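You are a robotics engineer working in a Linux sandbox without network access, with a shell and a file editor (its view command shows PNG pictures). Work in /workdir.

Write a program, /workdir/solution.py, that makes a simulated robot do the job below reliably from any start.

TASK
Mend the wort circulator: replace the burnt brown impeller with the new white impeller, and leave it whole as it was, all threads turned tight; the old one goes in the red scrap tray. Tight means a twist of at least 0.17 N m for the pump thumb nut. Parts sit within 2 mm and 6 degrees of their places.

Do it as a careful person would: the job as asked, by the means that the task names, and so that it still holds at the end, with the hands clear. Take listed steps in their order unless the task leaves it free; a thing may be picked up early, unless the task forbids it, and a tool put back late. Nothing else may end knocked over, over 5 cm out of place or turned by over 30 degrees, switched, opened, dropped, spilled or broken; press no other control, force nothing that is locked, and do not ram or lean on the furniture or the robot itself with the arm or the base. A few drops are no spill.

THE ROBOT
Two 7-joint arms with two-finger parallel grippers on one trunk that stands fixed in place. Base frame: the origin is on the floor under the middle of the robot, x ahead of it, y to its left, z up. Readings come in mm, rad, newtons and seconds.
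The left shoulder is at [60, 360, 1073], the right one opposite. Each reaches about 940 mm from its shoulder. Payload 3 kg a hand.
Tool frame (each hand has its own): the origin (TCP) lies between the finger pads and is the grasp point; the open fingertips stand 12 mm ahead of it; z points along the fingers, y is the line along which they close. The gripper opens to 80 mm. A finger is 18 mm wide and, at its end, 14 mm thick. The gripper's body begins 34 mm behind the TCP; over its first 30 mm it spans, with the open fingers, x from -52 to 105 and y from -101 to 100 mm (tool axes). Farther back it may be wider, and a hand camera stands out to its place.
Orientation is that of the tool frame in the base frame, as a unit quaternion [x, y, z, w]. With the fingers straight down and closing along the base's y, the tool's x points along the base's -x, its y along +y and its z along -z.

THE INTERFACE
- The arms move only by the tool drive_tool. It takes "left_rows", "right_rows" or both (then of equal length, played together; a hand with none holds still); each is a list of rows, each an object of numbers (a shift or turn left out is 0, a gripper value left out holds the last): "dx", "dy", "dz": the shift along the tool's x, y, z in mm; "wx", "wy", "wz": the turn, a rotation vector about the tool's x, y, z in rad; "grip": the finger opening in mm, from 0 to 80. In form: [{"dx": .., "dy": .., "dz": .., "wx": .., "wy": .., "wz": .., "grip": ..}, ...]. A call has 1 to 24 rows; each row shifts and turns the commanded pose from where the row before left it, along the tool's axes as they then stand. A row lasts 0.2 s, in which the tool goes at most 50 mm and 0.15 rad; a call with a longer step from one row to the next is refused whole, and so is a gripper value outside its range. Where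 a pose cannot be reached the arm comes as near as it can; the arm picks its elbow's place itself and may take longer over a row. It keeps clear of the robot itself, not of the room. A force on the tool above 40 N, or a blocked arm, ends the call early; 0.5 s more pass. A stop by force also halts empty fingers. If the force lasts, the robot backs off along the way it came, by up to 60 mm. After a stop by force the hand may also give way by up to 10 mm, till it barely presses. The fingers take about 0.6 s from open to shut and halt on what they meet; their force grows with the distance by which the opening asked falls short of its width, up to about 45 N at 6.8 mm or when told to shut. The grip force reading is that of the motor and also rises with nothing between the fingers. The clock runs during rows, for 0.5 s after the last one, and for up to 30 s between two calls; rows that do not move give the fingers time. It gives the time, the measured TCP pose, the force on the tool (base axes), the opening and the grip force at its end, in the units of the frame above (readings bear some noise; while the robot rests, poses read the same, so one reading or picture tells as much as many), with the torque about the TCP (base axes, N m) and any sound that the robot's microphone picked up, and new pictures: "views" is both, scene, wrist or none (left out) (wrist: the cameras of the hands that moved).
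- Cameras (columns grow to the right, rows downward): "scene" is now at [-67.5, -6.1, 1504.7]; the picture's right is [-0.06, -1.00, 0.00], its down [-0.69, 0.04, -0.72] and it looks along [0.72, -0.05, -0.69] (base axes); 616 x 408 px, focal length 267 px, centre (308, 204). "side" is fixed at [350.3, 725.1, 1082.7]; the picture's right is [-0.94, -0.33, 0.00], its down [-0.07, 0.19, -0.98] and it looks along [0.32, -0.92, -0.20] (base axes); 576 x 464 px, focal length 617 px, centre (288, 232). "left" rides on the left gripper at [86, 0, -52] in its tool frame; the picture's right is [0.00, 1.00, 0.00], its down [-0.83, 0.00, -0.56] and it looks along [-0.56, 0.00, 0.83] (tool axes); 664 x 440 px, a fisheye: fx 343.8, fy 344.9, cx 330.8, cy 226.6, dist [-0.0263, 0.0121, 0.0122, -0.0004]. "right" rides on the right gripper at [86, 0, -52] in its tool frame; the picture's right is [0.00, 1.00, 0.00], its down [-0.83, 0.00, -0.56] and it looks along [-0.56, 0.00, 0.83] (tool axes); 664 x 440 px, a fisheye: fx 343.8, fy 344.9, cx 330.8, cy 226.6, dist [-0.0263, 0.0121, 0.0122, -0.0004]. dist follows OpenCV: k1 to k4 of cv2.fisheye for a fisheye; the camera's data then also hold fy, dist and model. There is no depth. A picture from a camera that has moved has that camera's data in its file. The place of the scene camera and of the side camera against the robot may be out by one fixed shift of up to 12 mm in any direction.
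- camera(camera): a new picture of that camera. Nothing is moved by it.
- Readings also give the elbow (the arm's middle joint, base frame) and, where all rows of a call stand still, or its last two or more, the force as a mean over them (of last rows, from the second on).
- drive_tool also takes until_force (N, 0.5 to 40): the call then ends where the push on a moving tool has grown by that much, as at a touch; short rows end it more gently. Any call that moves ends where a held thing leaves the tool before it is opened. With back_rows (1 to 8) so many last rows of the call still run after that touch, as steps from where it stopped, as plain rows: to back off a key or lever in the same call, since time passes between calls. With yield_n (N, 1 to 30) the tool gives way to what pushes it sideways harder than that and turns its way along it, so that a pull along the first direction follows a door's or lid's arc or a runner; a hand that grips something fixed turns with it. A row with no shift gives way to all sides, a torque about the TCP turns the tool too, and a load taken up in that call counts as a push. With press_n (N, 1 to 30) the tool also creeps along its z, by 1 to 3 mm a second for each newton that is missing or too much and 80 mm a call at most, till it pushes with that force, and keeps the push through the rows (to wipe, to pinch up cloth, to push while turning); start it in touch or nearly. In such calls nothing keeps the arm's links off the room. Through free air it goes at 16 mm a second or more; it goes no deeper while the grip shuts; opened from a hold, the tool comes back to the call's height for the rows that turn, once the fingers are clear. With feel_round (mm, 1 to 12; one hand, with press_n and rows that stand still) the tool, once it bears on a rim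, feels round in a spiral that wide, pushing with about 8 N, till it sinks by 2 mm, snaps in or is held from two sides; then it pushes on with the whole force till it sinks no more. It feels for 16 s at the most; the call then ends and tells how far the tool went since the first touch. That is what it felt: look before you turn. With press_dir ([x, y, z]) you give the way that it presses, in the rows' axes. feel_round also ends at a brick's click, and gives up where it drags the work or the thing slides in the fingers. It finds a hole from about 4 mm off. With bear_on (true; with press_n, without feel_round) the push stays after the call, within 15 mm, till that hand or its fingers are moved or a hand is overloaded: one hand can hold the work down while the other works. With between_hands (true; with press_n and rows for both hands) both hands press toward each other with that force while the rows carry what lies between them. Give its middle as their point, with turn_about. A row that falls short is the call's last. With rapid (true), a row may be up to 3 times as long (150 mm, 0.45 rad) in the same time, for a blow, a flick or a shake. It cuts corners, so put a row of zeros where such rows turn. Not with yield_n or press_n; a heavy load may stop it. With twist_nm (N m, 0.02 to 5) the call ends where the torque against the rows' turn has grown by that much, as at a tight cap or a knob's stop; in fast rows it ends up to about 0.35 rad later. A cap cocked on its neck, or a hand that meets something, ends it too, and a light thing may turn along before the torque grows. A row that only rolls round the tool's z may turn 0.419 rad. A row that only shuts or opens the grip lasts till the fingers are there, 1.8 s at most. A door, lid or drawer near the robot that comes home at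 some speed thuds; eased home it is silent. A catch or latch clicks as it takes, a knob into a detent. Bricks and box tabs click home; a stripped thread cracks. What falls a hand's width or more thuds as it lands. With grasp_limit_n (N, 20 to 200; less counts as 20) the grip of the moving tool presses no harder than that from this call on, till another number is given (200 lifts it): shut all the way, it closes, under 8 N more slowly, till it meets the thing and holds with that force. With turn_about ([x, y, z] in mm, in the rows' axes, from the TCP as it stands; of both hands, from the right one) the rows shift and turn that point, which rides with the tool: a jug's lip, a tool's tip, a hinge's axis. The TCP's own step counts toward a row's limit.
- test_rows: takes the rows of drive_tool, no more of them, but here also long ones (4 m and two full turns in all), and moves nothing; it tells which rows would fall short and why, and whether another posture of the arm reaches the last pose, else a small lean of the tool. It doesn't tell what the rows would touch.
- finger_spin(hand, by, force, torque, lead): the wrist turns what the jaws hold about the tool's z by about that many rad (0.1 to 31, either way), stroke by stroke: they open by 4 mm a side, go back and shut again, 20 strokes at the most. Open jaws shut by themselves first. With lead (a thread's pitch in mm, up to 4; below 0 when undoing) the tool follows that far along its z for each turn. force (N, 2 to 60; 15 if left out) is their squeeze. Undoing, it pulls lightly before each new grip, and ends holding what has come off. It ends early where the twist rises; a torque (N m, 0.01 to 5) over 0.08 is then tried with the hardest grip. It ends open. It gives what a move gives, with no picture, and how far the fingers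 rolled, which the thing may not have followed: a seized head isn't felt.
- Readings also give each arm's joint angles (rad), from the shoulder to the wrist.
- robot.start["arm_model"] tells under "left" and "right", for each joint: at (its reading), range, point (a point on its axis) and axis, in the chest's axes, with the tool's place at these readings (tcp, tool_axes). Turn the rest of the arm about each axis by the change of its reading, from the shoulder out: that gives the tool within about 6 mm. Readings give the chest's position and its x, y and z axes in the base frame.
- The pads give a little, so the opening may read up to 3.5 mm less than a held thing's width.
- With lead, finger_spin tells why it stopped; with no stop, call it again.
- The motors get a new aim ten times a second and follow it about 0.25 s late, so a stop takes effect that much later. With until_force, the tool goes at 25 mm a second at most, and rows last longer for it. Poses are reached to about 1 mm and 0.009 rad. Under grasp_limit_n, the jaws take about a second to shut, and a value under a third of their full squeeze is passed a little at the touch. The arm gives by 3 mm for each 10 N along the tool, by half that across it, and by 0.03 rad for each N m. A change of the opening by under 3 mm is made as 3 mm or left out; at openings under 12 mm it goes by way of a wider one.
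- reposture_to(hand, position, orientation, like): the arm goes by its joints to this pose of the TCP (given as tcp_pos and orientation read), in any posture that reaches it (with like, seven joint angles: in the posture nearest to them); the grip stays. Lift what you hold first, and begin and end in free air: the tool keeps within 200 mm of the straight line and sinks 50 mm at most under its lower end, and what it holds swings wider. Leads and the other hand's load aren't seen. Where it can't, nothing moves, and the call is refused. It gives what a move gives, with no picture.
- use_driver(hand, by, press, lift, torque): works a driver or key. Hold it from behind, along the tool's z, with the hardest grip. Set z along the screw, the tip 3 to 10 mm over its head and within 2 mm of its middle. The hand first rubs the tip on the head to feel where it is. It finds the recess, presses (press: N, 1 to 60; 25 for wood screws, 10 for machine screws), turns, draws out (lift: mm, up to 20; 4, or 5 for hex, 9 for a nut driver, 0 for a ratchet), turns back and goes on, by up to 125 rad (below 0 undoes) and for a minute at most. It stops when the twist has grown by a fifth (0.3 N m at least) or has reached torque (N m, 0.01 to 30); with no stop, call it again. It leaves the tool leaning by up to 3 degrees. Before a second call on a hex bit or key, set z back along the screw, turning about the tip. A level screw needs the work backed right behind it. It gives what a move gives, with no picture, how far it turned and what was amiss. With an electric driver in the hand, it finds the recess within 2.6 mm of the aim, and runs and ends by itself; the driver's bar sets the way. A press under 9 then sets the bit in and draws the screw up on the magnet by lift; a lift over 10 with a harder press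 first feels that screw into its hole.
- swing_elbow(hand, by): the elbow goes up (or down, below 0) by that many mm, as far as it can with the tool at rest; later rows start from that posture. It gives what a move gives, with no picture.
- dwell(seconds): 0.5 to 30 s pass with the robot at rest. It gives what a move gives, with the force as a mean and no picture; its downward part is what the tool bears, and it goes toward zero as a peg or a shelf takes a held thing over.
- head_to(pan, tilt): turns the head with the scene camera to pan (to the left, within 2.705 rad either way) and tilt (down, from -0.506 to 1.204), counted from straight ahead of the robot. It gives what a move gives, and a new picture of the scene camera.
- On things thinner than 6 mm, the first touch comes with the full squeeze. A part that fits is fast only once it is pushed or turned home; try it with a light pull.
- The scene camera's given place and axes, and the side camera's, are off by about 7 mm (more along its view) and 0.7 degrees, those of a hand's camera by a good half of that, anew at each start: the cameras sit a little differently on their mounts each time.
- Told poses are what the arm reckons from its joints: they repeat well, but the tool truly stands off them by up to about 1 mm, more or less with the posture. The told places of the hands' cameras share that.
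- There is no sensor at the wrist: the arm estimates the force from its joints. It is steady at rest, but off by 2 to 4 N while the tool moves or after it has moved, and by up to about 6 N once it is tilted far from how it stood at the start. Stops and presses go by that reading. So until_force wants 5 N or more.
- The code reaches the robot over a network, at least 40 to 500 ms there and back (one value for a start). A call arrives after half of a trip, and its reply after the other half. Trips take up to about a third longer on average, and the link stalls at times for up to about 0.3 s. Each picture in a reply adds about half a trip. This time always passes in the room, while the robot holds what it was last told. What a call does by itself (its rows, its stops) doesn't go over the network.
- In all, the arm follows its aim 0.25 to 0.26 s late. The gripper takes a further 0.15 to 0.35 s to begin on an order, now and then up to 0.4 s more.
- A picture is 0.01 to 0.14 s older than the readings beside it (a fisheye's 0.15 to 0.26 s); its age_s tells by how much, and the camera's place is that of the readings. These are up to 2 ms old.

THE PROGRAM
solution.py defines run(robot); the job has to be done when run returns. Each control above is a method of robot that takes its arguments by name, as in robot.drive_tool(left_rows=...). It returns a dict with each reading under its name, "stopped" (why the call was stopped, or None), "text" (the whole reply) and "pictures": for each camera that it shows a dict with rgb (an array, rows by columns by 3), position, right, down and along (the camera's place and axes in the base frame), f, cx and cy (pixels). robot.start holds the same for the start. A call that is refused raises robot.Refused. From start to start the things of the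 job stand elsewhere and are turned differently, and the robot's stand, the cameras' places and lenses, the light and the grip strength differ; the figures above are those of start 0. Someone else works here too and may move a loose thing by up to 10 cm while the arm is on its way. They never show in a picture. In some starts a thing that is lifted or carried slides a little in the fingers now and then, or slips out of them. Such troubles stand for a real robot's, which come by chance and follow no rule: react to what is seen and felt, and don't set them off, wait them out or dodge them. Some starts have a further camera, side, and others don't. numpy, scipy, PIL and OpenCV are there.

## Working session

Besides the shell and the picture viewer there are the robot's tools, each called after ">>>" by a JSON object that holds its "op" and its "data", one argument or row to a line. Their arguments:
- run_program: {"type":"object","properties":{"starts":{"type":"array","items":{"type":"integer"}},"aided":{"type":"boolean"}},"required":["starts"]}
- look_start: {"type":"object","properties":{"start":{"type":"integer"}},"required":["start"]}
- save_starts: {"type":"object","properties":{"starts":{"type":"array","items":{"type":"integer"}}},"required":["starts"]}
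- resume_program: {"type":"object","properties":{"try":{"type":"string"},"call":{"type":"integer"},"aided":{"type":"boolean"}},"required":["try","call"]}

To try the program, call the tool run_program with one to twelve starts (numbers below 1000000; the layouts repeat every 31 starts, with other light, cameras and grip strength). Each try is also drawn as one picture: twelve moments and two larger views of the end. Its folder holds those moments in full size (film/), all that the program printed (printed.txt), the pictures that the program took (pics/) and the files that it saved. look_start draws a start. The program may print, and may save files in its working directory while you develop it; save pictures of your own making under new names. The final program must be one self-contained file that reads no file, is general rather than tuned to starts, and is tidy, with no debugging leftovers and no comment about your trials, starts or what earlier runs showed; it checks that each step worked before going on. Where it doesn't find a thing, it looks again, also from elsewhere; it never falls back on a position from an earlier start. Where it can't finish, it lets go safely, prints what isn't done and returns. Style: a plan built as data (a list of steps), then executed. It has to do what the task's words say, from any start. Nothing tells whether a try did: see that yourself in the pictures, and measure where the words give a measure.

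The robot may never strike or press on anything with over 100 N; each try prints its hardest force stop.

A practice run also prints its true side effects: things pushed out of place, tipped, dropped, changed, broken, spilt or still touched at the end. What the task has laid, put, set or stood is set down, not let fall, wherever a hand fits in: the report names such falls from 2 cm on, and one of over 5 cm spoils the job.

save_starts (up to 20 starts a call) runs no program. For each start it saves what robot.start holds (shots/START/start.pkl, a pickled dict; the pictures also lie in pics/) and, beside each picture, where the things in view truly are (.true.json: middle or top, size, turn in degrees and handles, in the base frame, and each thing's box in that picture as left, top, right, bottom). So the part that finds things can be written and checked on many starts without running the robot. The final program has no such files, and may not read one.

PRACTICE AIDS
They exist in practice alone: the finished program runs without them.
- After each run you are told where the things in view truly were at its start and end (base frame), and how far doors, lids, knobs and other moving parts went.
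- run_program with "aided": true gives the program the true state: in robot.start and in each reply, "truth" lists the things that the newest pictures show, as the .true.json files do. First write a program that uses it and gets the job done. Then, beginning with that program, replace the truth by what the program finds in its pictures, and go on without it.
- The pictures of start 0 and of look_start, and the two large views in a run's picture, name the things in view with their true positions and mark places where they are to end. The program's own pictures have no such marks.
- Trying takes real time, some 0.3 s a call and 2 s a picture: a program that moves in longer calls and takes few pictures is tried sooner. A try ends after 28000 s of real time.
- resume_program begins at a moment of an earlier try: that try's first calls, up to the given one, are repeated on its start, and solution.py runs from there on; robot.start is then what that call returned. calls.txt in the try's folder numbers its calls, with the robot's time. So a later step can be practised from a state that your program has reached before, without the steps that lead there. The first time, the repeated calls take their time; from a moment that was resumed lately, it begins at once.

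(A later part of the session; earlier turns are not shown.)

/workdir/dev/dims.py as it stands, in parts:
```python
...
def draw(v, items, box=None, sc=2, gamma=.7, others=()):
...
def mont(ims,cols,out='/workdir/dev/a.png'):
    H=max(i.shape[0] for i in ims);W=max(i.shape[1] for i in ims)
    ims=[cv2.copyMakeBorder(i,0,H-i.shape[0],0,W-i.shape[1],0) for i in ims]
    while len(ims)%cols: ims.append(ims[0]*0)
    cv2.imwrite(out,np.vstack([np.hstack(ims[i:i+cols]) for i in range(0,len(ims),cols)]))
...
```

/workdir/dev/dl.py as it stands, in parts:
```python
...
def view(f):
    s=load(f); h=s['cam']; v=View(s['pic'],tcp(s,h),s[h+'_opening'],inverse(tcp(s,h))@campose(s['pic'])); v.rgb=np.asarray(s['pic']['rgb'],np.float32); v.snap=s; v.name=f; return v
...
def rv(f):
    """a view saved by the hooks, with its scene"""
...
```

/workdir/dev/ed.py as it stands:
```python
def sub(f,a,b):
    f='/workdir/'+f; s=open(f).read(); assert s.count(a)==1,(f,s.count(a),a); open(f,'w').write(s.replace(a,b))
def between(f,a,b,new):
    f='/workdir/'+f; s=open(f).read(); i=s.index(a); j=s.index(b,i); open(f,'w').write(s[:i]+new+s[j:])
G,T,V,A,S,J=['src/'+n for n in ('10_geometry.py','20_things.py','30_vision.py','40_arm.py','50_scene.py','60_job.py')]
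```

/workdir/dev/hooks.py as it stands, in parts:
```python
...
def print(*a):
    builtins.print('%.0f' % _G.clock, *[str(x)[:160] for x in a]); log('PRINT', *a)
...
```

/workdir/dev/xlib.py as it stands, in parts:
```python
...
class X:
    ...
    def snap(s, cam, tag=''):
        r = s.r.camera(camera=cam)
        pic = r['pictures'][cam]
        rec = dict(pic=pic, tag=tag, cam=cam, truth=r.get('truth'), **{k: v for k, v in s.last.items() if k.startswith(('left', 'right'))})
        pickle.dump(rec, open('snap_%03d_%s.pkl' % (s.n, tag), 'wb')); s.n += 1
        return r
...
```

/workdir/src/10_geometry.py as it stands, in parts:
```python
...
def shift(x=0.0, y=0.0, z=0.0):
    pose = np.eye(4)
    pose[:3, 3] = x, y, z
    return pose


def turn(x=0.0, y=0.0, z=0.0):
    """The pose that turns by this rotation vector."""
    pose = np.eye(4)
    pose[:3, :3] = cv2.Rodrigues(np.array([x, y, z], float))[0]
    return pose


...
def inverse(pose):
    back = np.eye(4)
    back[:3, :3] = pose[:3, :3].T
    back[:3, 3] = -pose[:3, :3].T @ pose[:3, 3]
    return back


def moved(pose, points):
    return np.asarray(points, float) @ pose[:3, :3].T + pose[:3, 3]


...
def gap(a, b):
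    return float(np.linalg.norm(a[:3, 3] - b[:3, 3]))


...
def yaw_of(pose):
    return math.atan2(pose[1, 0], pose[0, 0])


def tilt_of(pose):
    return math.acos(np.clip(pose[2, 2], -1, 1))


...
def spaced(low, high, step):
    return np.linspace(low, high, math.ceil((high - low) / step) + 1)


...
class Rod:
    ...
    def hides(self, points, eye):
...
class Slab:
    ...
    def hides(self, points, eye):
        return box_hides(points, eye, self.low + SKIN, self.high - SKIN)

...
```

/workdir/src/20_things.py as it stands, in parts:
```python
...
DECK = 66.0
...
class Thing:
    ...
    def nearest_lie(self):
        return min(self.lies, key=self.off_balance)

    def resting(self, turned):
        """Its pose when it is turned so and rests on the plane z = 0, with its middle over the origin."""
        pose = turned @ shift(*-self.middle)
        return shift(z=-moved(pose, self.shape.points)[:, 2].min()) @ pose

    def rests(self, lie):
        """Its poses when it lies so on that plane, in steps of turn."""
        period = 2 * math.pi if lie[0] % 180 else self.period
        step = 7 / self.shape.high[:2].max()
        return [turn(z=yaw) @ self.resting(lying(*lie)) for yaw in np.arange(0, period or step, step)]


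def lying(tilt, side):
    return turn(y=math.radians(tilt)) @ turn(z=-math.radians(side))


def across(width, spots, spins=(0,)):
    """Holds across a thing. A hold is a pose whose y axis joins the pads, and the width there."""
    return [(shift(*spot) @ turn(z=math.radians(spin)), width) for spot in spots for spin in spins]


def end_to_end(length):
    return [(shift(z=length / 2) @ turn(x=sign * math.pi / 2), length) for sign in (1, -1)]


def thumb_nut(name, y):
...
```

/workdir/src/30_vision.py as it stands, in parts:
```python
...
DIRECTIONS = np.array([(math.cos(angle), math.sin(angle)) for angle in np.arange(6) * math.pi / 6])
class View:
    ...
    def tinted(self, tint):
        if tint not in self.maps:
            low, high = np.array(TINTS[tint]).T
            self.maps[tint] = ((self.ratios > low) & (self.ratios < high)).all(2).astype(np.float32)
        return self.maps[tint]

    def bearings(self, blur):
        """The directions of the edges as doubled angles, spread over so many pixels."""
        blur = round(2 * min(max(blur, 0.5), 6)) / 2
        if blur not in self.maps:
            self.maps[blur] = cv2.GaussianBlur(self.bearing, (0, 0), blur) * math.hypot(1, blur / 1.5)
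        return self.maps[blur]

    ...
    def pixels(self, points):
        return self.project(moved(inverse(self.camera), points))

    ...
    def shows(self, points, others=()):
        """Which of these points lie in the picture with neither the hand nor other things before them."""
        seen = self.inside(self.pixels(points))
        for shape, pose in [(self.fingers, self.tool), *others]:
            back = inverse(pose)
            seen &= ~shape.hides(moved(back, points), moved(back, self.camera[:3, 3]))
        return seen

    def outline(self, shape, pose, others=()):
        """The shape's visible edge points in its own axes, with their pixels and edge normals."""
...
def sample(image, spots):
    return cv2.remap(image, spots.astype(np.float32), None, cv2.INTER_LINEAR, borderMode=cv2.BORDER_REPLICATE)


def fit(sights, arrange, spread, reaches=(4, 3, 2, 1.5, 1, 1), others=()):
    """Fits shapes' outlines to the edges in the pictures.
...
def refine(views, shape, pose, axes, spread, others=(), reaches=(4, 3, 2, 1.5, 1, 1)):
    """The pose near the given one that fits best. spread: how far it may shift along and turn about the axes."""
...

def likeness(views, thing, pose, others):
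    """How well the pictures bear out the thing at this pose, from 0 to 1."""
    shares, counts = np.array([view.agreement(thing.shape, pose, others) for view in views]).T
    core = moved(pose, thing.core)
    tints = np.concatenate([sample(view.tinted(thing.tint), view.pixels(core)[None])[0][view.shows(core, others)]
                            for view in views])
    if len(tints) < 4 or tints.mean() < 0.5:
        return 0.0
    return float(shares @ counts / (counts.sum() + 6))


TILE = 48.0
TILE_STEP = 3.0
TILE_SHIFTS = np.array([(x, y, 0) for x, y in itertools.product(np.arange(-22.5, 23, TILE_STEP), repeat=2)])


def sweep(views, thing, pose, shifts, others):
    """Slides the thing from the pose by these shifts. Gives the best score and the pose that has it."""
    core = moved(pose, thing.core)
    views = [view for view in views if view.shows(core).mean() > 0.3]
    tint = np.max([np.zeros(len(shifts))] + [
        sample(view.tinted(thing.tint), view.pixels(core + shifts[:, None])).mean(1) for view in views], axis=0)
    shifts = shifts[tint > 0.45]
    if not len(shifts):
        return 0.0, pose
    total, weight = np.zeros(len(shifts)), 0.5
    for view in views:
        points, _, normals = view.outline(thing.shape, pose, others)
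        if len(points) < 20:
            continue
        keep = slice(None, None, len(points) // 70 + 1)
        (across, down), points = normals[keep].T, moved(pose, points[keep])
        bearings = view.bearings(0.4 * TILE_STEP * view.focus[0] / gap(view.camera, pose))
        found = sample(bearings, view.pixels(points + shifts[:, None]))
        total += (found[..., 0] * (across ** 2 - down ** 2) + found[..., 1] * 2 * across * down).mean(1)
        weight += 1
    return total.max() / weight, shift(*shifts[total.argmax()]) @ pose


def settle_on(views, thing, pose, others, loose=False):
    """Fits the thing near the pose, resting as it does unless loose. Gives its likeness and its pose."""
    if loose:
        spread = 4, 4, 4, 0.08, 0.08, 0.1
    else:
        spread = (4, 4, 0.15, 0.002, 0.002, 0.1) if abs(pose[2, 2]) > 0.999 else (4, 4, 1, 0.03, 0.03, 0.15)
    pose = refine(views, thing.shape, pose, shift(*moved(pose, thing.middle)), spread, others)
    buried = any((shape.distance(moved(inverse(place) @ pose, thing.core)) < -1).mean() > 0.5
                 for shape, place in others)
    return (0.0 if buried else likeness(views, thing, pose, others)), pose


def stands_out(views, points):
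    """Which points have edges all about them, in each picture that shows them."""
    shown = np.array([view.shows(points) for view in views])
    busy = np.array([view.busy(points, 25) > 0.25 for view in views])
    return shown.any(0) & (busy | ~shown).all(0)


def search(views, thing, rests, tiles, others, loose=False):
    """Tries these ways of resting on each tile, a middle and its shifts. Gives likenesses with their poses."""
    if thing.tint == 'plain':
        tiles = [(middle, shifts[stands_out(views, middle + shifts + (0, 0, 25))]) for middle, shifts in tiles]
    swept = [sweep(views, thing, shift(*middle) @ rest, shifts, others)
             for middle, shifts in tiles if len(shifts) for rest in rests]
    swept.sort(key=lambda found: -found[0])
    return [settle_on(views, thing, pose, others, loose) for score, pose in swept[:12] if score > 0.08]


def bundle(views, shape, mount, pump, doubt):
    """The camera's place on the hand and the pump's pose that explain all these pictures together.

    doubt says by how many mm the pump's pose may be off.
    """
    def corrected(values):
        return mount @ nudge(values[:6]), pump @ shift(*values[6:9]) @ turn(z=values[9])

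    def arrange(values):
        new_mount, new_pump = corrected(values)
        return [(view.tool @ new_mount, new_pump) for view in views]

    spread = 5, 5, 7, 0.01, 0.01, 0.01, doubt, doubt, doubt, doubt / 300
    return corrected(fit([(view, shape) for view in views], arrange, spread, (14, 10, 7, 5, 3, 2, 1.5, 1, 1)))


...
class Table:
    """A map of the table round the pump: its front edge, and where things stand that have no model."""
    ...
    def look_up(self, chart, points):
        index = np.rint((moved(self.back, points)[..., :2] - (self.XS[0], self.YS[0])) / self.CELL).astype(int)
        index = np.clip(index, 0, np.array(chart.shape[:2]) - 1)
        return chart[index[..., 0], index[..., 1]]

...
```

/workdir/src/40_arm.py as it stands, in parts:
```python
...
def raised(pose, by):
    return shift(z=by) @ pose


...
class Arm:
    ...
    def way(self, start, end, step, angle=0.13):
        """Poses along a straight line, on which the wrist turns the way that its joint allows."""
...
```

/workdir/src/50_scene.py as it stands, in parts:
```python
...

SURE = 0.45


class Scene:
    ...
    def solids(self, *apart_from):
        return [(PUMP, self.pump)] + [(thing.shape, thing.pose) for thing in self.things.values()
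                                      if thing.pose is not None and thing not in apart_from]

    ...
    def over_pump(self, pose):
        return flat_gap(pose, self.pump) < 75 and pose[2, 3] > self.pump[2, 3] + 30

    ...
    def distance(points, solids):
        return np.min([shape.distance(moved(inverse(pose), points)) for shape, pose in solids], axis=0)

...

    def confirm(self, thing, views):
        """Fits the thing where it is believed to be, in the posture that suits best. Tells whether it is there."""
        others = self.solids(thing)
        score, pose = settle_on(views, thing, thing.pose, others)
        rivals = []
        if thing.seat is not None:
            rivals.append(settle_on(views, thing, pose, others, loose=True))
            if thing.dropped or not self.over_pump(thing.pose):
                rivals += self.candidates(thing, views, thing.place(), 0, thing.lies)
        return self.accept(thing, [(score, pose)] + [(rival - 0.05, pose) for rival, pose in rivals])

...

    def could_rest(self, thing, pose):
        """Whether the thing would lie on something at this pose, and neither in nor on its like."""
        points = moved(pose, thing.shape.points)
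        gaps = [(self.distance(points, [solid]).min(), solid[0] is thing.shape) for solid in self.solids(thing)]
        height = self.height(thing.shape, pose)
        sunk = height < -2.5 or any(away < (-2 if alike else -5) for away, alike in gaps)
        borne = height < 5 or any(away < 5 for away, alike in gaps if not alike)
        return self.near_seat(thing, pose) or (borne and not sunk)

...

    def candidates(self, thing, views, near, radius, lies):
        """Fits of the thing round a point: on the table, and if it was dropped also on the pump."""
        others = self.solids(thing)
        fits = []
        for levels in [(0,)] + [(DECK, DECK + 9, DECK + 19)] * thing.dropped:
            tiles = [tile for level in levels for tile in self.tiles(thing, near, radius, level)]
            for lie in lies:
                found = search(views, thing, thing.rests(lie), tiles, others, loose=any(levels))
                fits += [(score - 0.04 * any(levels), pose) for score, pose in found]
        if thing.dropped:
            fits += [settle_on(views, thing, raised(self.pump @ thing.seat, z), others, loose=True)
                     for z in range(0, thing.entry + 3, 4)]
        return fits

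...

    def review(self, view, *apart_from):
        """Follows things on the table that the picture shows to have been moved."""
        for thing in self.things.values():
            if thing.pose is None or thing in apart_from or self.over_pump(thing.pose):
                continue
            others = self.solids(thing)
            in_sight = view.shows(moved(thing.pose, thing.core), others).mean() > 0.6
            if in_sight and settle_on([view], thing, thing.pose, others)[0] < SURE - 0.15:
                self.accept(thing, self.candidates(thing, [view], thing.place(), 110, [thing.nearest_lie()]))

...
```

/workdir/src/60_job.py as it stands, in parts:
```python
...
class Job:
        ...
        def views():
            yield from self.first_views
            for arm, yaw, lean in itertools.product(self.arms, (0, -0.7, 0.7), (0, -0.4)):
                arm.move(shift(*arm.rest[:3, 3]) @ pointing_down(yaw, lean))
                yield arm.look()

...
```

```bash
cd /workdir && cp -r src dev/src_028 && python3 - <<'EOF'
exec(open('/workdir/dev/ed.py').read())
# --- things
between(T,"    def rests(self, lie):","def lying(",'''    def rests(self, lie):
        """Its poses when it lies so on that plane, in steps of turn."""
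        period = 2 * math.pi if lie[0] % 180 else self.period
        step = 7 / self.shape.high[:2].max()
        return [turn(z=yaw) @ self.resting(lying(*lie)) for yaw in np.arange(0, period or step, step)]

    def askew(self):
        """Its poses when it is propped on something, with its middle at the origin.

        A round thing may point any way. Another is taken to have tipped from where it was last known.
        """
        step = max(7 / self.shape.high[:2].max(), 0.2)
        tilts = spaced(0, 0.8 if self.period else math.pi, step)
        tips = [turn(tilt * math.cos(side), tilt * math.sin(side)) for tilt in tilts
                for side in spaced(0, 2 * math.pi, step / (math.sin(tilt) + 1e-6))[1:]]
        yaws = yaw_of(self.pose) + step * np.arange(-3, 4) if self.period else [0]
        return [tip @ turn(z=yaw) @ shift(*-self.middle) for tip in tips for yaw in yaws]


''')
# --- vision
sub(V,'''    if len(tints) < 4 or tints.mean() < 0.5:
        return 0.0
''','''    if len(tints) < 4 or tints.mean() < 0.5 or all(covers_twin(view, thing, core, others) for view in views):
        return 0.0
''')
sub(V,'''def likeness(views''','''def covers_twin(view, thing, core, others):
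    """Whether these points lie in line with another thing of the same shape, which could pass for this one."""
    eye = view.camera[:3, 3]
    return any(shape.hides(moved(inverse(pose), 2 * core - eye), moved(inverse(pose), eye)).mean() > 0.7
               for shape, pose in others if shape is thing.shape)


def likeness(views''')
sub(V,'''def sweep(views, thing, pose, shifts, others):''','''def sweep(views, thing, pose, shifts, others, blur):''')
sub(V,'''view.bearings(0.4 * TILE_STEP * view.focus[0] / gap(view.camera, pose))''','''view.bearings(blur * view.focus[0] / gap(view.camera, pose))''')
between(V,"def settle_on(","def stands_out(",'''def settle_on(views, thing, pose, others, loose=0):
    """Fits the thing near the pose. Gives its likeness and its pose.

    loose says by how many mm it may be off in any way; with 0 it keeps resting as it does.
    """
    reaches = (4, 3, 2, 1.5, 1, 1)
    if loose:
        spread, reaches = loose * np.array([1, 1, 1, 0.02, 0.02, 0.025]), (*range(loose, 4, -2), *reaches)
    else:
        spread = (4, 4, 0.15, 0.002, 0.002, 0.1) if abs(pose[2, 2]) > 0.999 else (4, 4, 1, 0.03, 0.03, 0.15)
    pose = refine(views, thing.shape, pose, shift(*moved(pose, thing.middle)), spread, others, reaches)
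    buried = any((shape.distance(moved(inverse(place) @ pose, thing.core)) < -1).mean() > 0.5
                 for shape, place in others)
    return (0.0 if buried else likeness(views, thing, pose, others)), pose


''')
between(V,"def search(","def bundle(",'''def search(views, thing, rests, tiles, others, loose=0):
    """Tries these ways of resting on each tile, a middle and its shifts. Gives likenesses with their poses."""
    if thing.tint == 'plain' and not loose:
        tiles = [(middle, shifts[stands_out(views, middle + shifts + (0, 0, 25))]) for middle, shifts in tiles]
    swept = [sweep(views, thing, shift(*middle) @ rest, shifts, others, 2.0 if loose else 1.2)
             for middle, shifts in tiles if len(shifts) for rest in rests]
    swept.sort(key=lambda found: -found[0])
    return [settle_on(views, thing, pose, others, loose) for score, pose in swept[:60 if loose else 12] if score > 0.08]


''')
sub(V,'''TILE_STEP = 3.0
TILE_SHIFTS = np.array([(x, y, 0) for x, y in itertools.product(np.arange(-22.5, 23, TILE_STEP), repeat=2)])''','''TILE_SHIFTS = np.array([(x, y, 0) for x, y in itertools.product(np.arange(-22.5, 23, 3), repeat=2)])''')
sub(V,'''def sweep(views, thing, pose, shifts, others, blur):
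    """Slides the thing from the pose by these shifts. Gives the best score and the pose that has it."""''','''def sweep(views, thing, pose, shifts, others, blur):
    """Slides the thing by these shifts over edges blurred by so many mm. Gives the best score and its pose."""''')
# --- scene
sub(S,"SURE = 0.45\n","SURE = 0.45\nLIKELY = 0.33\n")
between(S,"    def confirm(","    def could_rest(",'''    def confirm(self, thing, views, least=SURE):
        """Fits the thing where it is believed to be, in the posture that suits best. Tells whether it is there."""
        others = self.solids(thing)
        score, pose = settle_on(views, thing, thing.pose, others)
        rivals = []
        if thing.seat is not None:
            rivals.append(settle_on(views, thing, pose, others, loose=4))
            if thing.dropped:
                rivals += self.fits_on_seat(thing, views)
            if thing.dropped or not self.over_pump(thing.pose):
                rivals += self.fits_on_table(thing, views, thing.place(), 0, thing.lies)
        return self.accept(thing, [(score, pose)] + [(rival - 0.05, pose) for rival, pose in rivals], least)

    def accept(self, thing, fits, least=SURE):
        """Takes the best of these fits for the thing's pose, if it is good enough, and tells whether it was."""
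        good = [(score, pose) for score, pose in fits if score > least and self.could_rest(thing, pose)]
        if good:
            thing.pose = max(good, key=lambda fit: fit[0])[1]
        return bool(good)

''')
between(S,"    def candidates(","    def review(",'''    def tiles(self, near, radius, level, possible):
        """Search tiles round a point at a level above the table, each with those of its spots that are possible."""
        steps = TILE * np.arange(-math.ceil(radius / TILE), math.ceil(radius / TILE) + 1)
        middles = [np.array([near[0] + x, near[1] + y, self.pump[2, 3] + level])
                   for x, y in itertools.product(steps, steps) if math.hypot(x, y) < radius + TILE / 2]
        return [(middle, TILE_SHIFTS[possible(middle + TILE_SHIFTS)]) for middle in middles]

    def fits_on_table(self, thing, views, near, radius, lies):
        table, others = self.table, self.solids(thing)
        mapped_as_clutter = 100 if thing.pose is None else 0

        def free(spots):
            return ((table.look_up(table.to_clutter, spots) > -8 - mapped_as_clutter)
                    & (table.look_up(table.to_edge, spots) > 0) & (self.distance(spots + thing.middle, others) > 2))

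        tiles = self.tiles(near, radius, 0, free)
        return [fit for lie in lies for fit in search(views, thing, thing.rests(lie), tiles, others)]

    def fits_on_seat(self, thing, views):
        return [settle_on(views, thing, raised(self.pump @ thing.seat, z), self.solids(thing), loose=4)
                for z in range(0, thing.entry + 3, 4)]

    def fits_askew(self, thing, views, near):
        """Fits of a thing that lies on another or leans against it. The first picture gives the hints."""
        others, size = self.solids(thing), thing.shape.high[0]

        def propped(spots):
            away = self.distance(spots, others)
            return (away > 1) & (away < size + 5)

        tiles = [tile for level in (size, DECK + 5, DECK + 25) for tile in self.tiles(near, 90, level, propped)]
        hints = sorted(search(views[:1], thing, thing.askew(), tiles, others, loose=10), key=lambda fit: -fit[0])
        return [settle_on(views, thing, pose, others, loose=4) for _, pose in hints[:10]]

    def seek(self, thing, views, near, radius):
        """Searches round a point for the thing, and tells whether it was found.

        A thing with a colour of its own is believed more readily, once no better fit turns up.
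        """
        def rounds():
            yield self.fits_on_table(thing, views, near, radius, thing.lies[:1])
            yield self.fits_on_table(thing, views, near, radius, thing.lies[1:])
            if thing.pose is not None and thing.seat is not None and radius < 200:
                yield self.fits_on_seat(thing, views) + self.fits_askew(thing, views, near)

        fits = []
        for more in rounds():
            fits += more
            if self.accept(thing, fits):
                return True
        return thing.tint != 'plain' and self.accept(thing, fits, LIKELY)

''')
sub(S,"self.accept(thing, self.candidates(thing, [view], thing.place(), 110, [thing.nearest_lie()]))","self.accept(thing, self.fits_on_table(thing, [view], thing.place(), 110, [thing.nearest_lie()]))")
EOF
cat > dev/t21.py <<'EOF'
# askew search offline: t21.py RUN thing n n..
exec(open('/workdir/dev/dl.py').read())
cv2.setNumThreads(1)
d=glob.glob('/workdir/runs/'+sys.argv[1])[0]; vs=[rv(d+'/v%03d.pkl'%int(n)) for n in sys.argv[3:]]
sc=vs[0].scene; T=sc.things[sys.argv[2]]; T.dropped=True; P=sc.pump
key={'head':'steel','new':'white','old':'burnt'}.get(T.name.split()[0],'nut')
print('truth',[(moved(inverse(P),t['centre']).round(),t['yaw'],t['tilt']) for t in vs[-1].snap['truth'] if key in t['name'] and 'centre' in t],'believed',moved(inverse(P),T.place()).round(),len(T.askew()))
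def show(tag,f):
    t0=time.time(); fits=sorted(f(),key=lambda x:-x[0]); print(tag,'%.0fs'%(time.time()-t0))
    for s,p in fits[:3]: print('   %.2f'%s,moved(inverse(P)@p,T.middle).round(),'tilt %.0f yaw %.0f'%(math.degrees(tilt_of(p)),math.degrees(yaw_of(inverse(P)@p))),sc.could_rest(T,p))
    return fits
if '-t' in sys.argv[0:1] or len(vs)>0:
    import os
    if os.environ.get('ALL'):
        show('upright',lambda:sc.fits_on_table(T,vs,T.place(),150,T.lies[:1])); show('lying',lambda:sc.fits_on_table(T,vs,T.place(),150,T.lies[1:]))
f=show('askew',lambda:sc.fits_askew(T,vs,T.place()))
mont([draw(v,[(T.shape,f[0][1])],None,1) for v in vs],2)
EOF
for s in 5 24 20; do grep -A8 "INDUCED" runs/027_start$s/log.txt | grep -E "INDUCED|view" | tail -4 | cut -c1-150; grep -n "view v" runs/027_start$s/log.txt | tail -8 | cut -c1-90 | head -3; done
```

```text
 399.7 PRINT set the head aside: INDUCED drop of the head [ -2.8 -70.2 102.8] yaw-13.7 tilt0.3
 400.5  view v017 right [ -3.1 -70.2 146.2] y31 l-0 r0.1
 420.0  view v018 right [-52.6 -70.  185.2] y0 l0 r0.1
 439.9  view v019 right [-92.3 -20.4 220.1] y0 l0 r0.2
115: 400.5  view v017 right [ -3.1 -70.2 146.2] y31 l-0 r0.1
118: 420.0  view v018 right [-52.6 -70.  185.2] y0 l0 r0.1
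121: 439.9  view v019 right [-92.3 -20.4 220.1] y0 l0 r0.2
 420.7 PRINT set the head aside: INDUCED drop of the head [ -0.3  -9.7 101.4] yaw-0.5 tilt0.1
 421.5  view v017 right [ -1.   -9.8 143.3] y14 l-0 r0.1
 432.6  view v018 right [-50.5 -10.5 185.6] y0 l-0 r-0.1
 445.6  view v019 right [-91.6  40.4 220.4] y0 l-0 r0.0
120: 421.5  view v017 right [ -1.   -9.8 143.3] y14 l-0 r0.1
123: 432.6  view v018 right [-50.5 -10.5 185.6] y0 l-0 r-0.1
126: 445.6  view v019 right [-91.6  40.4 220.4] y0 l-0 r0.0
 577.4 PRINT fit the new impeller: INDUCED drop of the new impeller [  3.5 -38.8 104.2] yaw12.1 tilt0.2
 579.6  view v029 right [  3.9 -39.  161. ] y12 l0 r-0.2
 585.9  view v030 right [-46.3 -38.6 184.9] y0 l-0 r-0.2
 592.2  view v031 right [-86.8  11.  219.7] y-0 l-0 r0.1
192: 579.6  view v029 right [  3.9 -39.  161. ] y12 l0 r-0.2
195: 585.9  view v030 right [-46.3 -38.6 184.9] y0 l-0 r-0.2
198: 592.2  view v031 right [-86.8  11.  219.7] y-0 l-0 r0.1
```

```bash
cd /workdir && (python3 dev/t21.py 027_start5 head 18 19 17; cp dev/a.png dev/b.png; python3 dev/t21.py 027_start24 head 18 19 17; cp dev/a.png dev/c.png; python3 dev/t21.py 027_start20 'new impeller' 30 31 29) 2>&1 | cut -c1-200; python3 -c "
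import cv2,numpy as np
ims=[cv2.imread('/workdir/dev/%s.png'%n) for n in 'bca']; h=ims[0].shape[0]//2
cv2.imwrite('/workdir/dev/a.png',np.vstack([i[:h] for i in ims]))"
```

```text
truth [(array([-17., -80.,  82.]), -140.0, 41)] believed [ -3. -70. 108.] 434
askew 126s
   0.18 [  87. -122.   59.] tilt 46 yaw -16 True
   0.18 [  67. -119.   71.] tilt 42 yaw 66 False
   0.17 [  82. -122.   63.] tilt 46 yaw -17 True
truth [(array([-21., -10., 114.]), -91.0, 14)] believed [ -0. -10. 106.] 434
askew 135s
   0.18 [ 65. -39.  15.] tilt 48 yaw 23 False
   0.17 [  28. -108.   66.] tilt 46 yaw -41 False
   0.16 [  22. -105.   73.] tilt 46 yaw -41 False
truth [(array([ 6., 24., 87.]), 177.0, 62)] believed [  3. -39. 136.] 204
askew 33s
   0.33 [-2. -6. 65.] tilt 147 yaw 112 False
   0.21 [36. 32. 37.] tilt 99 yaw -50 False
   0.19 [37. 33. 37.] tilt 99 yaw -85 False
```

View /workdir/dev/a.png

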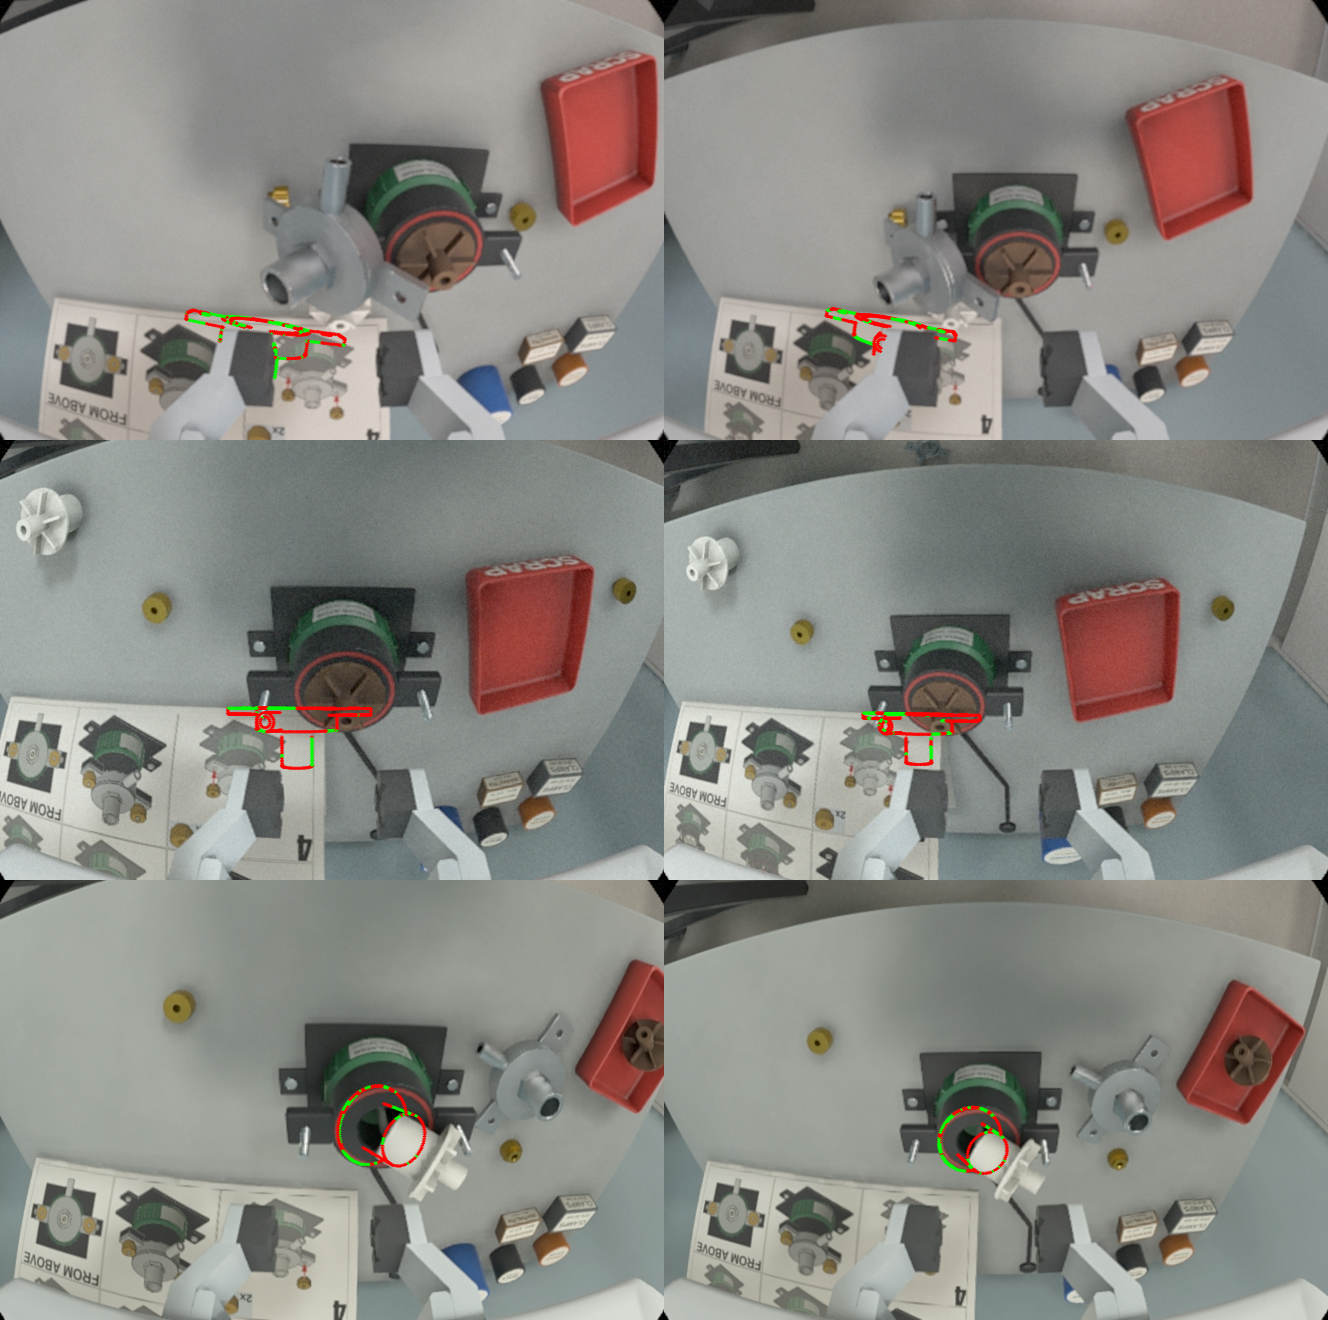

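```bash
cd /workdir && cat > dev/t22.py <<'EOF'
# rank of the true pose in the askew sweep
exec(open('/workdir/dev/dl.py').read())
cv2.setNumThreads(1)
d=glob.glob('/workdir/runs/'+sys.argv[1])[0]; v=rv(d+'/v%03d.pkl'%int(sys.argv[3]))
sc=v.scene; T=sc.things[sys.argv[2]]; P=sc.pump; o=sc.solids(T)
key={'head':'steel','new':'white','old':'burnt'}.get(T.name.split()[0],'nut')
t=[t for t in v.snap['truth'] if key in t['name'] and 'centre' in t][0]
c={'head':(-14,0,26)}.get(T.name,(0,0,28))
fits=[]
for az in np.radians(np.arange(0,360,10)):
    for dy in ((-.2,0,.2) if T.period else (0,)):
        R=turn(*(math.radians(t['tilt'])*np.array([math.cos(az),math.sin(az),0])))@turn(z=math.radians(t['yaw']+90)+dy)
        fits.append(settle_on([v],T,shift(*t['centre'])@R@shift(*-np.array(c)),o,loose=10))
s,true=max(fits,key=lambda f:f[0]); print('true %.2f'%s,moved(inverse(P)@true,T.middle),math.degrees(tilt_of(true)),math.degrees(yaw_of(inverse(P)@true)))
def sweep2(view,pose,shifts):
    core=moved(pose,T.core)
    if view.shows(core).mean()<.3: return None
    shifts=shifts[sample(view.tinted(T.tint),view.pixels(core+shifts[:,None])).mean(1)>.45]
    if not len(shifts): return None
    points,_,normals=view.outline(T.shape,pose,o)
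    if len(points)<20: return None
    n=len(points); keep=slice(None,None,len(points)//70+1); normals=normals[keep]; (a,b),points=normals.T,moved(pose,points[keep]); px=view.pixels(points+shifts[:,None]); out=[]
    w=(DIRECTIONS@normals.T)**2; w/=w.sum(1,keepdims=True)
    for blur in (1.2,2,3):
        f=sample(view.bearings(blur*view.focus[0]/gap(view.camera,pose)),px); f=f[...,0]*(a*a-b*b)+f[...,1]*2*a*b
        for q in (f.mean(1),(f@w.T).min(1),(np.clip(f,-.3,.5)@w.T).min(1),(np.clip(f,-.3,.5)@w.T).min(1)*math.sqrt(n/300)):
            p=shift(*shifts[q.argmax()])@pose
            err=np.linalg.norm(view.pixels(moved(p,T.core if T.period else np.array([(0,0,0),(0,0,56.)])))-view.pixels(moved(true,T.core if T.period else np.array([(0,0,0),(0,0,56.)]))),axis=1).mean()
            out.append((q.max(),err))
    return out
size=T.shape.high[0]
def propped(spots):
    away=sc.distance(spots,o); return (away>1)&(away<size+5)&(sc.table.look_up(sc.table.to_clutter,spots)>-8)
tiles=[t for level in (size,DECK+5,DECK+25) for t in sc.tiles(T.place(),70,level,propped) if len(t[1])]
t0=time.time()
R=np.array([r for r in (sweep2(v,shift(*m)@rest,sh) for m,sh in tiles for rest in T.askew()) if r])
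print(len(tiles),R.shape,'%.0fs'%(time.time()-t0))
for k in range(R.shape[1]):
    order=np.argsort(-R[:,k,0]); good=np.where(R[order,k,1]<9)[0]
    print(k//4,k%4,'top %.2f'%R[order[0],k,0],'ranks',good[:5],R[order[good[:3]],k].ravel())
EOF
(python3 dev/t22.py 027_start5 head 18 > /tmp/a.txt 2>&1 &  python3 dev/t22.py 027_start20 'new impeller' 30; wait; cat /tmp/a.txt)
```

```text
true 0.45 [ 9.25 28.97 87.87] 56.94411437169949 -100.48789915792076
26 (5304, 12, 2) 27s
0 0 top 1.14 ranks [ 95 179 301 523 540] [0.76 3.14 0.63 7.59 0.55 7.32]
0 1 top 1.08 ranks [ 65 184 264 338 526] [0.75 3.14 0.52 7.32 0.46 8.65]
0 2 top 0.50 ranks [105 183 248 468 684] [0.33 3.14 0.28 7.32 0.26 8.65]
0 3 top 0.40 ranks [ 14  50  69 257 770] [0.33 3.14 0.28 7.32 0.27 8.65]
1 0 top 1.57 ranks [152 300 406 564 596] [0.87 3.14 0.73 7.59 0.66 7.32]
1 1 top 1.48 ranks [103 251 318 341 637] [0.85 3.14 0.62 7.32 0.55 8.65]
1 2 top 0.50 ranks [122 195 394 467 790] [0.34 3.14 0.3  7.32 0.25 8.65]
1 3 top 0.45 ranks [ 22  64 183 271 880] [0.34 3.14 0.3  7.32 0.26 8.65]
2 0 top 1.89 ranks [229 412 524 554 583] [0.97 3.14 0.81 7.59 0.74 7.32]
2 1 top 1.81 ranks [154 313 345 437 749] [0.94 3.14 0.69 7.32 0.65 8.65]
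2 2 top 0.50 ranks [148 254 407 425 793] [0.34 3.14 0.31 7.32 0.27 8.78]
2 3 top 0.45 ranks [ 43 106 179 227 872] [0.34 3.14 0.3  7.32 0.27 8.78]
true 0.58 [ -1.03 -67.75  67.06] 40.395107041089275 -6.183859214295408
26 (11284, 12, 2) 73s
0 0 top 0.74 ranks [ 15  82 266 346 499] [0.55 3.05 0.41 3.73 0.32 7.3 ]
0 1 top 0.47 ranks [  1   4  81 113 152] [0.46 3.05 0.36 3.73 0.27 4.62]
0 2 top 0.32 ranks [ 0  8 57 79 90] [0.32 3.05 0.24 4.99 0.2  4.62]
0 3 top 0.44 ranks [ 0  5 33 44 61] [0.44 3.05 0.34 4.99 0.28 4.62]
1 0 top 0.94 ranks [ 41 141 428 485 636] [0.62 3.05 0.48 3.73 0.37 6.64]
1 1 top 0.53 ranks [  0   2 139 156 204] [0.53 3.05 0.43 4.99 0.31 6.62]
1 2 top 0.34 ranks [ 0  2 31 52 72] [0.34 3.05 0.28 4.99 0.22 4.62]
1 3 top 0.48 ranks [ 0  2 15 26 56] [0.48 3.05 0.39 4.99 0.31 4.62]
2 0 top 1.25 ranks [ 93 192 392 409 546] [0.67 3.05 0.56 5.99 0.46 4.62]
2 1 top 0.58 ranks [  0   6 135 159 192] [0.58 3.05 0.51 4.99 0.37 8.91]
2 2 top 0.36 ranks [ 0  2 12 15 17] [0.36 3.05 0.3  4.99 0.25 8.91]
2 3 top 0.50 ranks [ 0  1  8 12 13] [0.5  3.05 0.41 4.99 0.35 4.62]
```

```bash
cd /workdir && python3 - <<'EOF'
exec(open('/workdir/dev/ed.py').read())
between(V,"def sweep(","def settle_on(",'''def sweep(views, thing, pose, shifts, others):
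    """Slides the thing from the pose by these shifts. Gives the best score and the pose that has it."""
    core = moved(pose, thing.core)
    views = [view for view in views if view.shows(core).mean() > 0.3]
    tint = np.max([np.zeros(len(shifts))] + [
        sample(view.tinted(thing.tint), view.pixels(core + shifts[:, None])).mean(1) for view in views], axis=0)
    shifts = shifts[tint > 0.45]
    if not len(shifts):
        return 0.0, pose
    total, seen = np.zeros(len(shifts)), 0
    for view in views:
        points, _, normals = view.outline(thing.shape, pose, others)
        count = len(points)
        if count < 20:
            continue
        points, normals = moved(pose, points[::count // 70 + 1]), normals[::count // 70 + 1]
        bearings = view.bearings(1.2 * view.focus[0] / gap(view.camera, pose))
        found, (across, down) = sample(bearings, view.pixels(points + shifts[:, None])), normals.T
        alike = np.clip(found[..., 0] * (across ** 2 - down ** 2) + found[..., 1] * 2 * across * down, -0.3, 0.5)
        weights = (normals @ DIRECTIONS.T) ** 2
        total += count * (alike @ weights / weights.sum(0)).min(1)
        seen += count
    return total.max() / math.sqrt(seen + 1), shift(*shifts[total.argmax()]) @ pose


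''')
sub(V,"sweep(views, thing, shift(*middle) @ rest, shifts, others, 2.0 if loose else 1.2)","sweep(views, thing, shift(*middle) @ rest, shifts, others)")
sub(V,"if score > 0.08]","if score > 0.5]")
sub(S,'''            return (away > 1) & (away < size + 5)
''','''            return (away > 1) & (away < size + 5) & (self.table.look_up(self.table.to_clutter, spots) > -8)
''')
sub(S,"self.tiles(near, 90, level, propped)","self.tiles(near, 70, level, propped)")
EOF
cat dev/t10.py; (ALL=1 python3 dev/t21.py 027_start5 head 18 19 17 >/tmp/a.txt 2>&1 & ALL=1 python3 dev/t21.py 027_start20 'new impeller' 30 31 29; wait; cat /tmp/a.txt) 2>&1 | cut -c1-200
```

```text
exec(open('/workdir/dev/dl.py').read())
for d in sorted(glob.glob('runs/019_start*')):
    last=rv(d+'/v010.pkl'); sc=last.scene
    vs=[rv(d+'/v%03d.pkl'%n) for n in range(2,10)]
    for v in vs: v.camera=v.tool@last.snap['mount']
    out=[]
    for n,key in (('tray','tray'),('new impeller','white')):
        sc.table=Table(sc.pump,vs,sc.solids()); T=sc.things[n]; t0=time.time()
        ok=sc.seek(T,vs[:3],sc.pump[:3,3],480)
        t=[x for v in vs for x in tr(v,key)][0]
        out.append('%s %s %.2f %.0fs'%(ok,ok and (T.pose[:2,3]-t['centre'][:2]).round(1),ok and likeness(vs[:3],T,T.pose,sc.solids(T)),time.time()-t0))
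    print(d,*out)
/workdir/src/30_vision.py:46: RuntimeWarning: Mean of empty slice.
  size = 2 * round(radius * self.focus[0] / np.linalg.norm(points.mean(0) - self.camera[:3, 3]) / 4) * 2 + 1
numpy/_core/_methods.py:136: RuntimeWarning: invalid value encountered in divide
  ret = um.true_divide(
truth [(array([ 6., 24., 87.]), 177.0, 62)] believed [  3. -39. 136.] 204
Traceback (most recent call last):
  File "/workdir/dev/t21.py", line 15, in <module>
    show('upright',lambda:sc.fits_on_table(T,vs,T.place(),150,T.lies[:1])); show('lying',lambda:sc.fits_on_table(T,vs,T.place(),150,T.lies[1:]))
    ~~~~^^^^^^^^^^^^^^^^^^^^^^^^^^^^^^^^^^^^^^^^^^^^^^^^^^^^^^^^^^^^^^^^^^
  File "/workdir/dev/t21.py", line 9, in show
    t0=time.time(); fits=sorted(f(),key=lambda x:-x[0]); print(tag,'%.0fs'%(time.time()-t0))
                                ~^^
  File "/workdir/dev/t21.py", line 15, in <lambda>
    show('upright',lambda:sc.fits_on_table(T,vs,T.place(),150,T.lies[:1])); show('lying',lambda:sc.fits_on_table(T,vs,T.place(),150,T.lies[1:]))
                          ~~~~~~~~~~~~~~~~^^^^^^^^^^^^^^^^^^^^^^^^^^^^^^^
  File "/workdir/src/50_scene.py", line 130, in fits_on_table
    return [fit for lie in lies for fit in search(views, thing, thing.rests(lie), tiles, others)]
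                                           ~~~~~~^^^^^^^^^^^^^^^^^^^^^^^^^^^^^^^^^^^^^^^^^^^^^^^
  File "/workdir/src/30_vision.py", line 243, in search
    tiles = [(middle, shifts[stands_out(views, middle + shifts + (0, 0, 25))]) for middle, shifts in tiles]
                             ~~~~~~~~~~^^^^^^^^^^^^^^^^^^^^^^^^^^^^^^^^^^^^^
  File "/workdir/src/30_vision.py", line 236, in stands_out
    busy = np.array([view.busy(points, 25) > 0.25 for view in views])
                     ~~~~~~~~~^^^^^^^^^^^^
  File "/workdir/src/30_vision.py", line 46, in busy
    size = 2 * round(radius * self.focus[0] / np.linalg.norm(points.mean(0) - self.camera[:3, 3]) / 4) * 2 + 1
               ~~~~~^^^^^^^^^^^^^^^^^^^^^^^^^^^^^^^^^^^^^^^^^^^^^^^^^^^^^^^^^^^^^^^^^^^^^^^^^^^^^^^^^^
ValueError: cannot convert float NaN to integer
/workdir/src/30_vision.py:46: RuntimeWarning: Mean of empty slice.
  size = 2 * round(radius * self.focus[0] / np.linalg.norm(points.mean(0) - self.camera[:3, 3]) / 4) * 2 + 1
numpy/_core/_methods.py:136: RuntimeWarning: invalid value encountered in divide
  ret = um.true_divide(
truth [(array([-17., -80.,  82.]), -140.0, 41)] believed [ -3. -70. 108.] 434
Traceback (most recent call last):
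  File "/workdir/dev/t21.py", line 15, in <module>
    show('upright',lambda:sc.fits_on_table(T,vs,T.place(),150,T.lies[:1])); show('lying',lambda:sc.fits_on_table(T,vs,T.place(),150,T.lies[1:]))
    ~~~~^^^^^^^^^^^^^^^^^^^^^^^^^^^^^^^^^^^^^^^^^^^^^^^^^^^^^^^^^^^^^^^^^^
  File "/workdir/dev/t21.py", line 9, in show
    t0=time.time(); fits=sorted(f(),key=lambda x:-x[0]); print(tag,'%.0fs'%(time.time()-t0))
                                ~^^
  File "/workdir/dev/t21.py", line 15, in <lambda>
    show('upright',lambda:sc.fits_on_table(T,vs,T.place(),150,T.lies[:1])); show('lying',lambda:sc.fits_on_table(T,vs,T.place(),150,T.lies[1:]))
                          ~~~~~~~~~~~~~~~~^^^^^^^^^^^^^^^^^^^^^^^^^^^^^^^
  File "/workdir/src/50_scene.py", line 130, in fits_on_table
    return [fit for lie in lies for fit in search(views, thing, thing.rests(lie), tiles, others)]
                                           ~~~~~~^^^^^^^^^^^^^^^^^^^^^^^^^^^^^^^^^^^^^^^^^^^^^^^
  File "/workdir/src/30_vision.py", line 243, in search
    tiles = [(middle, shifts[stands_out(views, middle + shifts + (0, 0, 25))]) for middle, shifts in tiles]
                             ~~~~~~~~~~^^^^^^^^^^^^^^^^^^^^^^^^^^^^^^^^^^^^^
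  File "/workdir/src/30_vision.py", line 236, in stands_out
    busy = np.array([view.busy(points, 25) > 0.25 for view in views])
                     ~~~~~~~~~^^^^^^^^^^^^
  File "/workdir/src/30_vision.py", line 46, in busy
    size = 2 * round(radius * self.focus[0] / np.linalg.norm(points.mean(0) - self.camera[:3, 3]) / 4) * 2 + 1
               ~~~~~^^^^^^^^^^^^^^^^^^^^^^^^^^^^^^^^^^^^^^^^^^^^^^^^^^^^^^^^^^^^^^^^^^^^^^^^^^^^^^^^^^
ValueError: cannot convert float NaN to integer
```

```bash
cd /workdir && python3 - <<'EOF'
exec(open('/workdir/dev/ed.py').read())
sub(S,'''        return [(middle, TILE_SHIFTS[possible(middle + TILE_SHIFTS)]) for middle in middles]
''','''        tiles = [(middle, TILE_SHIFTS[possible(middle + TILE_SHIFTS)]) for middle in middles]
        return [(middle, shifts) for middle, shifts in tiles if len(shifts)]
''')
EOF
cat > dev/t10.py <<'EOF'
exec(open('/workdir/dev/dl.py').read())
cv2.setNumThreads(1)
for d in sorted(glob.glob('runs/'+sys.argv[1])):
    last=rv(d+'/v010.pkl'); sc=last.scene
    vs=[rv(d+'/v%03d.pkl'%n) for n in range(2,10)]
    for v in vs: v.camera=v.tool@last.snap['mount']
    out=[]
    for n in ('tray','new impeller'): true=sc.things[n].pose; sc.things[n].pose=None; sc.things[n].true=true
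    for n in ('tray','new impeller'):
        sc.table=Table(sc.pump,vs,sc.solids()); T=sc.things[n]; t0=time.time()
        fits=sc.fits_on_table(T,vs[:3],sc.pump[:3,3],480,T.lies[:1]); sc.accept(T,fits)
        good=[i for i,(s,p) in enumerate(fits) if gap(p,T.true)<3]
        out.append('%s ranks %s best %.2f ghost %.2f %.0fs'%(n,good[:3],max([fits[i][0] for i in good]+[0]),max([s for s,p in fits if gap(p,T.true)>8]+[0]),time.time()-t0))
    print(d[-11:],*out,flush=True)
EOF
(ALL=1 python3 dev/t21.py 027_start5 head 18 19 17 >/tmp/a.txt 2>&1 & ALL=1 python3 dev/t21.py 027_start20 'new impeller' 30 31 29; python3 dev/t10.py '02[68]*'; wait; cat /tmp/a.txt) 2>&1 | cut -c1-200
```

```text
truth [(array([ 6., 24., 87.]), 177.0, 62)] believed [  3. -39. 136.] 204
upright 1s
   0.17 [-3. 62. 32.] tilt 0 yaw -0 True
   0.16 [-21. 125.  32.] tilt 0 yaw -0 False
   0.13 [36. 35. 32.] tilt 0 yaw -0 False
lying 15s
   0.24 [128. -35.  24.] tilt 180 yaw 180 True
   0.23 [130. -35.  24.] tilt 180 yaw 180 True
   0.21 [ 5. 67. 23.] tilt 137 yaw -173 True
askew 21s
   0.45 [ 7. 28. 89.] tilt 57 yaw -5 True
   0.45 [ 8. 28. 89.] tilt 57 yaw -11 True
   0.35 [-4. -6. 68.] tilt 155 yaw 128 False
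026_start10 tray ranks [0, 1, 2] best 0.75 ghost 0.42 13s new impeller ranks [0, 1] best 0.75 ghost 0.23 3s
026_start12 tray ranks [0, 1, 2] best 0.69 ghost 0.39 14s new impeller ranks [0] best 0.66 ghost 0.23 2s
026_start14 tray ranks [0, 1, 2] best 0.70 ghost 0.46 13s new impeller ranks [0, 1, 2] best 0.64 ghost 0.25 2s
026_start16 tray ranks [0, 1, 2] best 0.72 ghost 0.30 13s new impeller ranks [0, 1] best 0.76 ghost 0.23 3s
026_start17 tray ranks [0, 1, 3] best 0.68 ghost 0.43 13s new impeller ranks [0] best 0.73 ghost 0.18 3s
026_start18 tray ranks [0, 1, 2] best 0.66 ghost 0.00 14s new impeller ranks [0, 1] best 0.60 ghost 0.27 2s
026_start19 tray ranks [0, 1, 2] best 0.61 ghost 0.00 14s new impeller ranks [0] best 0.64 ghost 0.27 3s
026_start20 tray ranks [0, 1, 2] best 0.68 ghost 0.23 13s new impeller ranks [0] best 0.70 ghost 0.25 3s
026_start21 tray ranks [0, 1, 2] best 0.77 ghost 0.00 14s new impeller ranks [0, 4, 6] best 0.63 ghost 0.22 3s
026_start22 tray ranks [0, 1, 2] best 0.71 ghost 0.40 14s new impeller ranks [0] best 0.65 ghost 0.23 2s
026_start23 tray ranks [0, 1, 2] best 0.77 ghost 0.42 13s new impeller ranks [0] best 0.73 ghost 0.28 2s
/026_start6 tray ranks [0, 1, 2] best 0.72 ghost 0.42 14s new impeller ranks [0] best 0.71 ghost 0.26 2s
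028_start40 tray ranks [0, 1, 2] best 0.78 ghost 0.24 14s new impeller ranks [0] best 0.70 ghost 0.20 3s
028_start41 tray ranks [0, 1, 2] best 0.76 ghost 0.44 14s new impeller ranks [0, 1] best 0.75 ghost 0.26 3s
028_start42 tray ranks [0, 1, 2] best 0.68 ghost 0.43 14s new impeller ranks [0, 1] best 0.72 ghost 0.25 3s
028_start43 tray ranks [0, 1, 2] best 0.63 ghost 0.20 13s new impeller ranks [0] best 0.63 ghost 0.28 2s
028_start44 tray ranks [0, 1, 2] best 0.79 ghost 0.47 14s new impeller ranks [0, 1] best 0.68 ghost 0.25 3s
028_start45 tray ranks [0, 1, 2] best 0.65 ghost 0.45 14s new impeller ranks [0, 1, 2] best 0.63 ghost 0.17 3s
028_start46 tray ranks [0, 1, 2] best 0.65 ghost 0.37 15s new impeller ranks [0, 1] best 0.68 ghost 0.22 3s
028_start47 tray ranks [0, 1, 2] best 0.66 ghost 0.34 15s new impeller ranks [0, 1] best 0.61 ghost 0.26 3s
028_start48 tray ranks [0, 1] best 0.67 ghost 0.43 14s new impeller ranks [0] best 0.69 ghost 0.25 3s
028_start49 tray ranks [0, 1, 2] best 0.68 ghost 0.43 14s new impeller ranks [0, 6] best 0.48 ghost 0.24 2s
028_start50 tray ranks [0, 1, 2] best 0.64 ghost 0.00 15s new impeller ranks [0] best 0.60 ghost 0.27 3s
028_start51 tray ranks [0, 1, 2] best 0.72 ghost 0.30 14s new impeller ranks [0] best 0.68 ghost 0.23 3s
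truth [(array([-17., -80.,  82.]), -140.0, 41)] believed [ -3. -70. 108.] 434
upright 21s
   0.10 [  54. -103.    5.] tilt 0 yaw -85 True
   0.09 [  55. -109.    5.] tilt 0 yaw -94 True
   0.09 [  55. -109.    5.] tilt 0 yaw 86 True
lying 108s
   0.20 [-12. 109.  39.] tilt 123 yaw -35 True
   0.17 [ -8. 113.  38.] tilt 130 yaw 59 True
   0.16 [ -9. 110.  37.] tilt 128 yaw -35 True
askew 63s
   0.56 [ -1. -68.  67.] tilt 40 yaw -6 True
   0.56 [ -1. -68.  67.] tilt 40 yaw -6 True
   0.56 [ -1. -68.  67.] tilt 40 yaw -6 True
```

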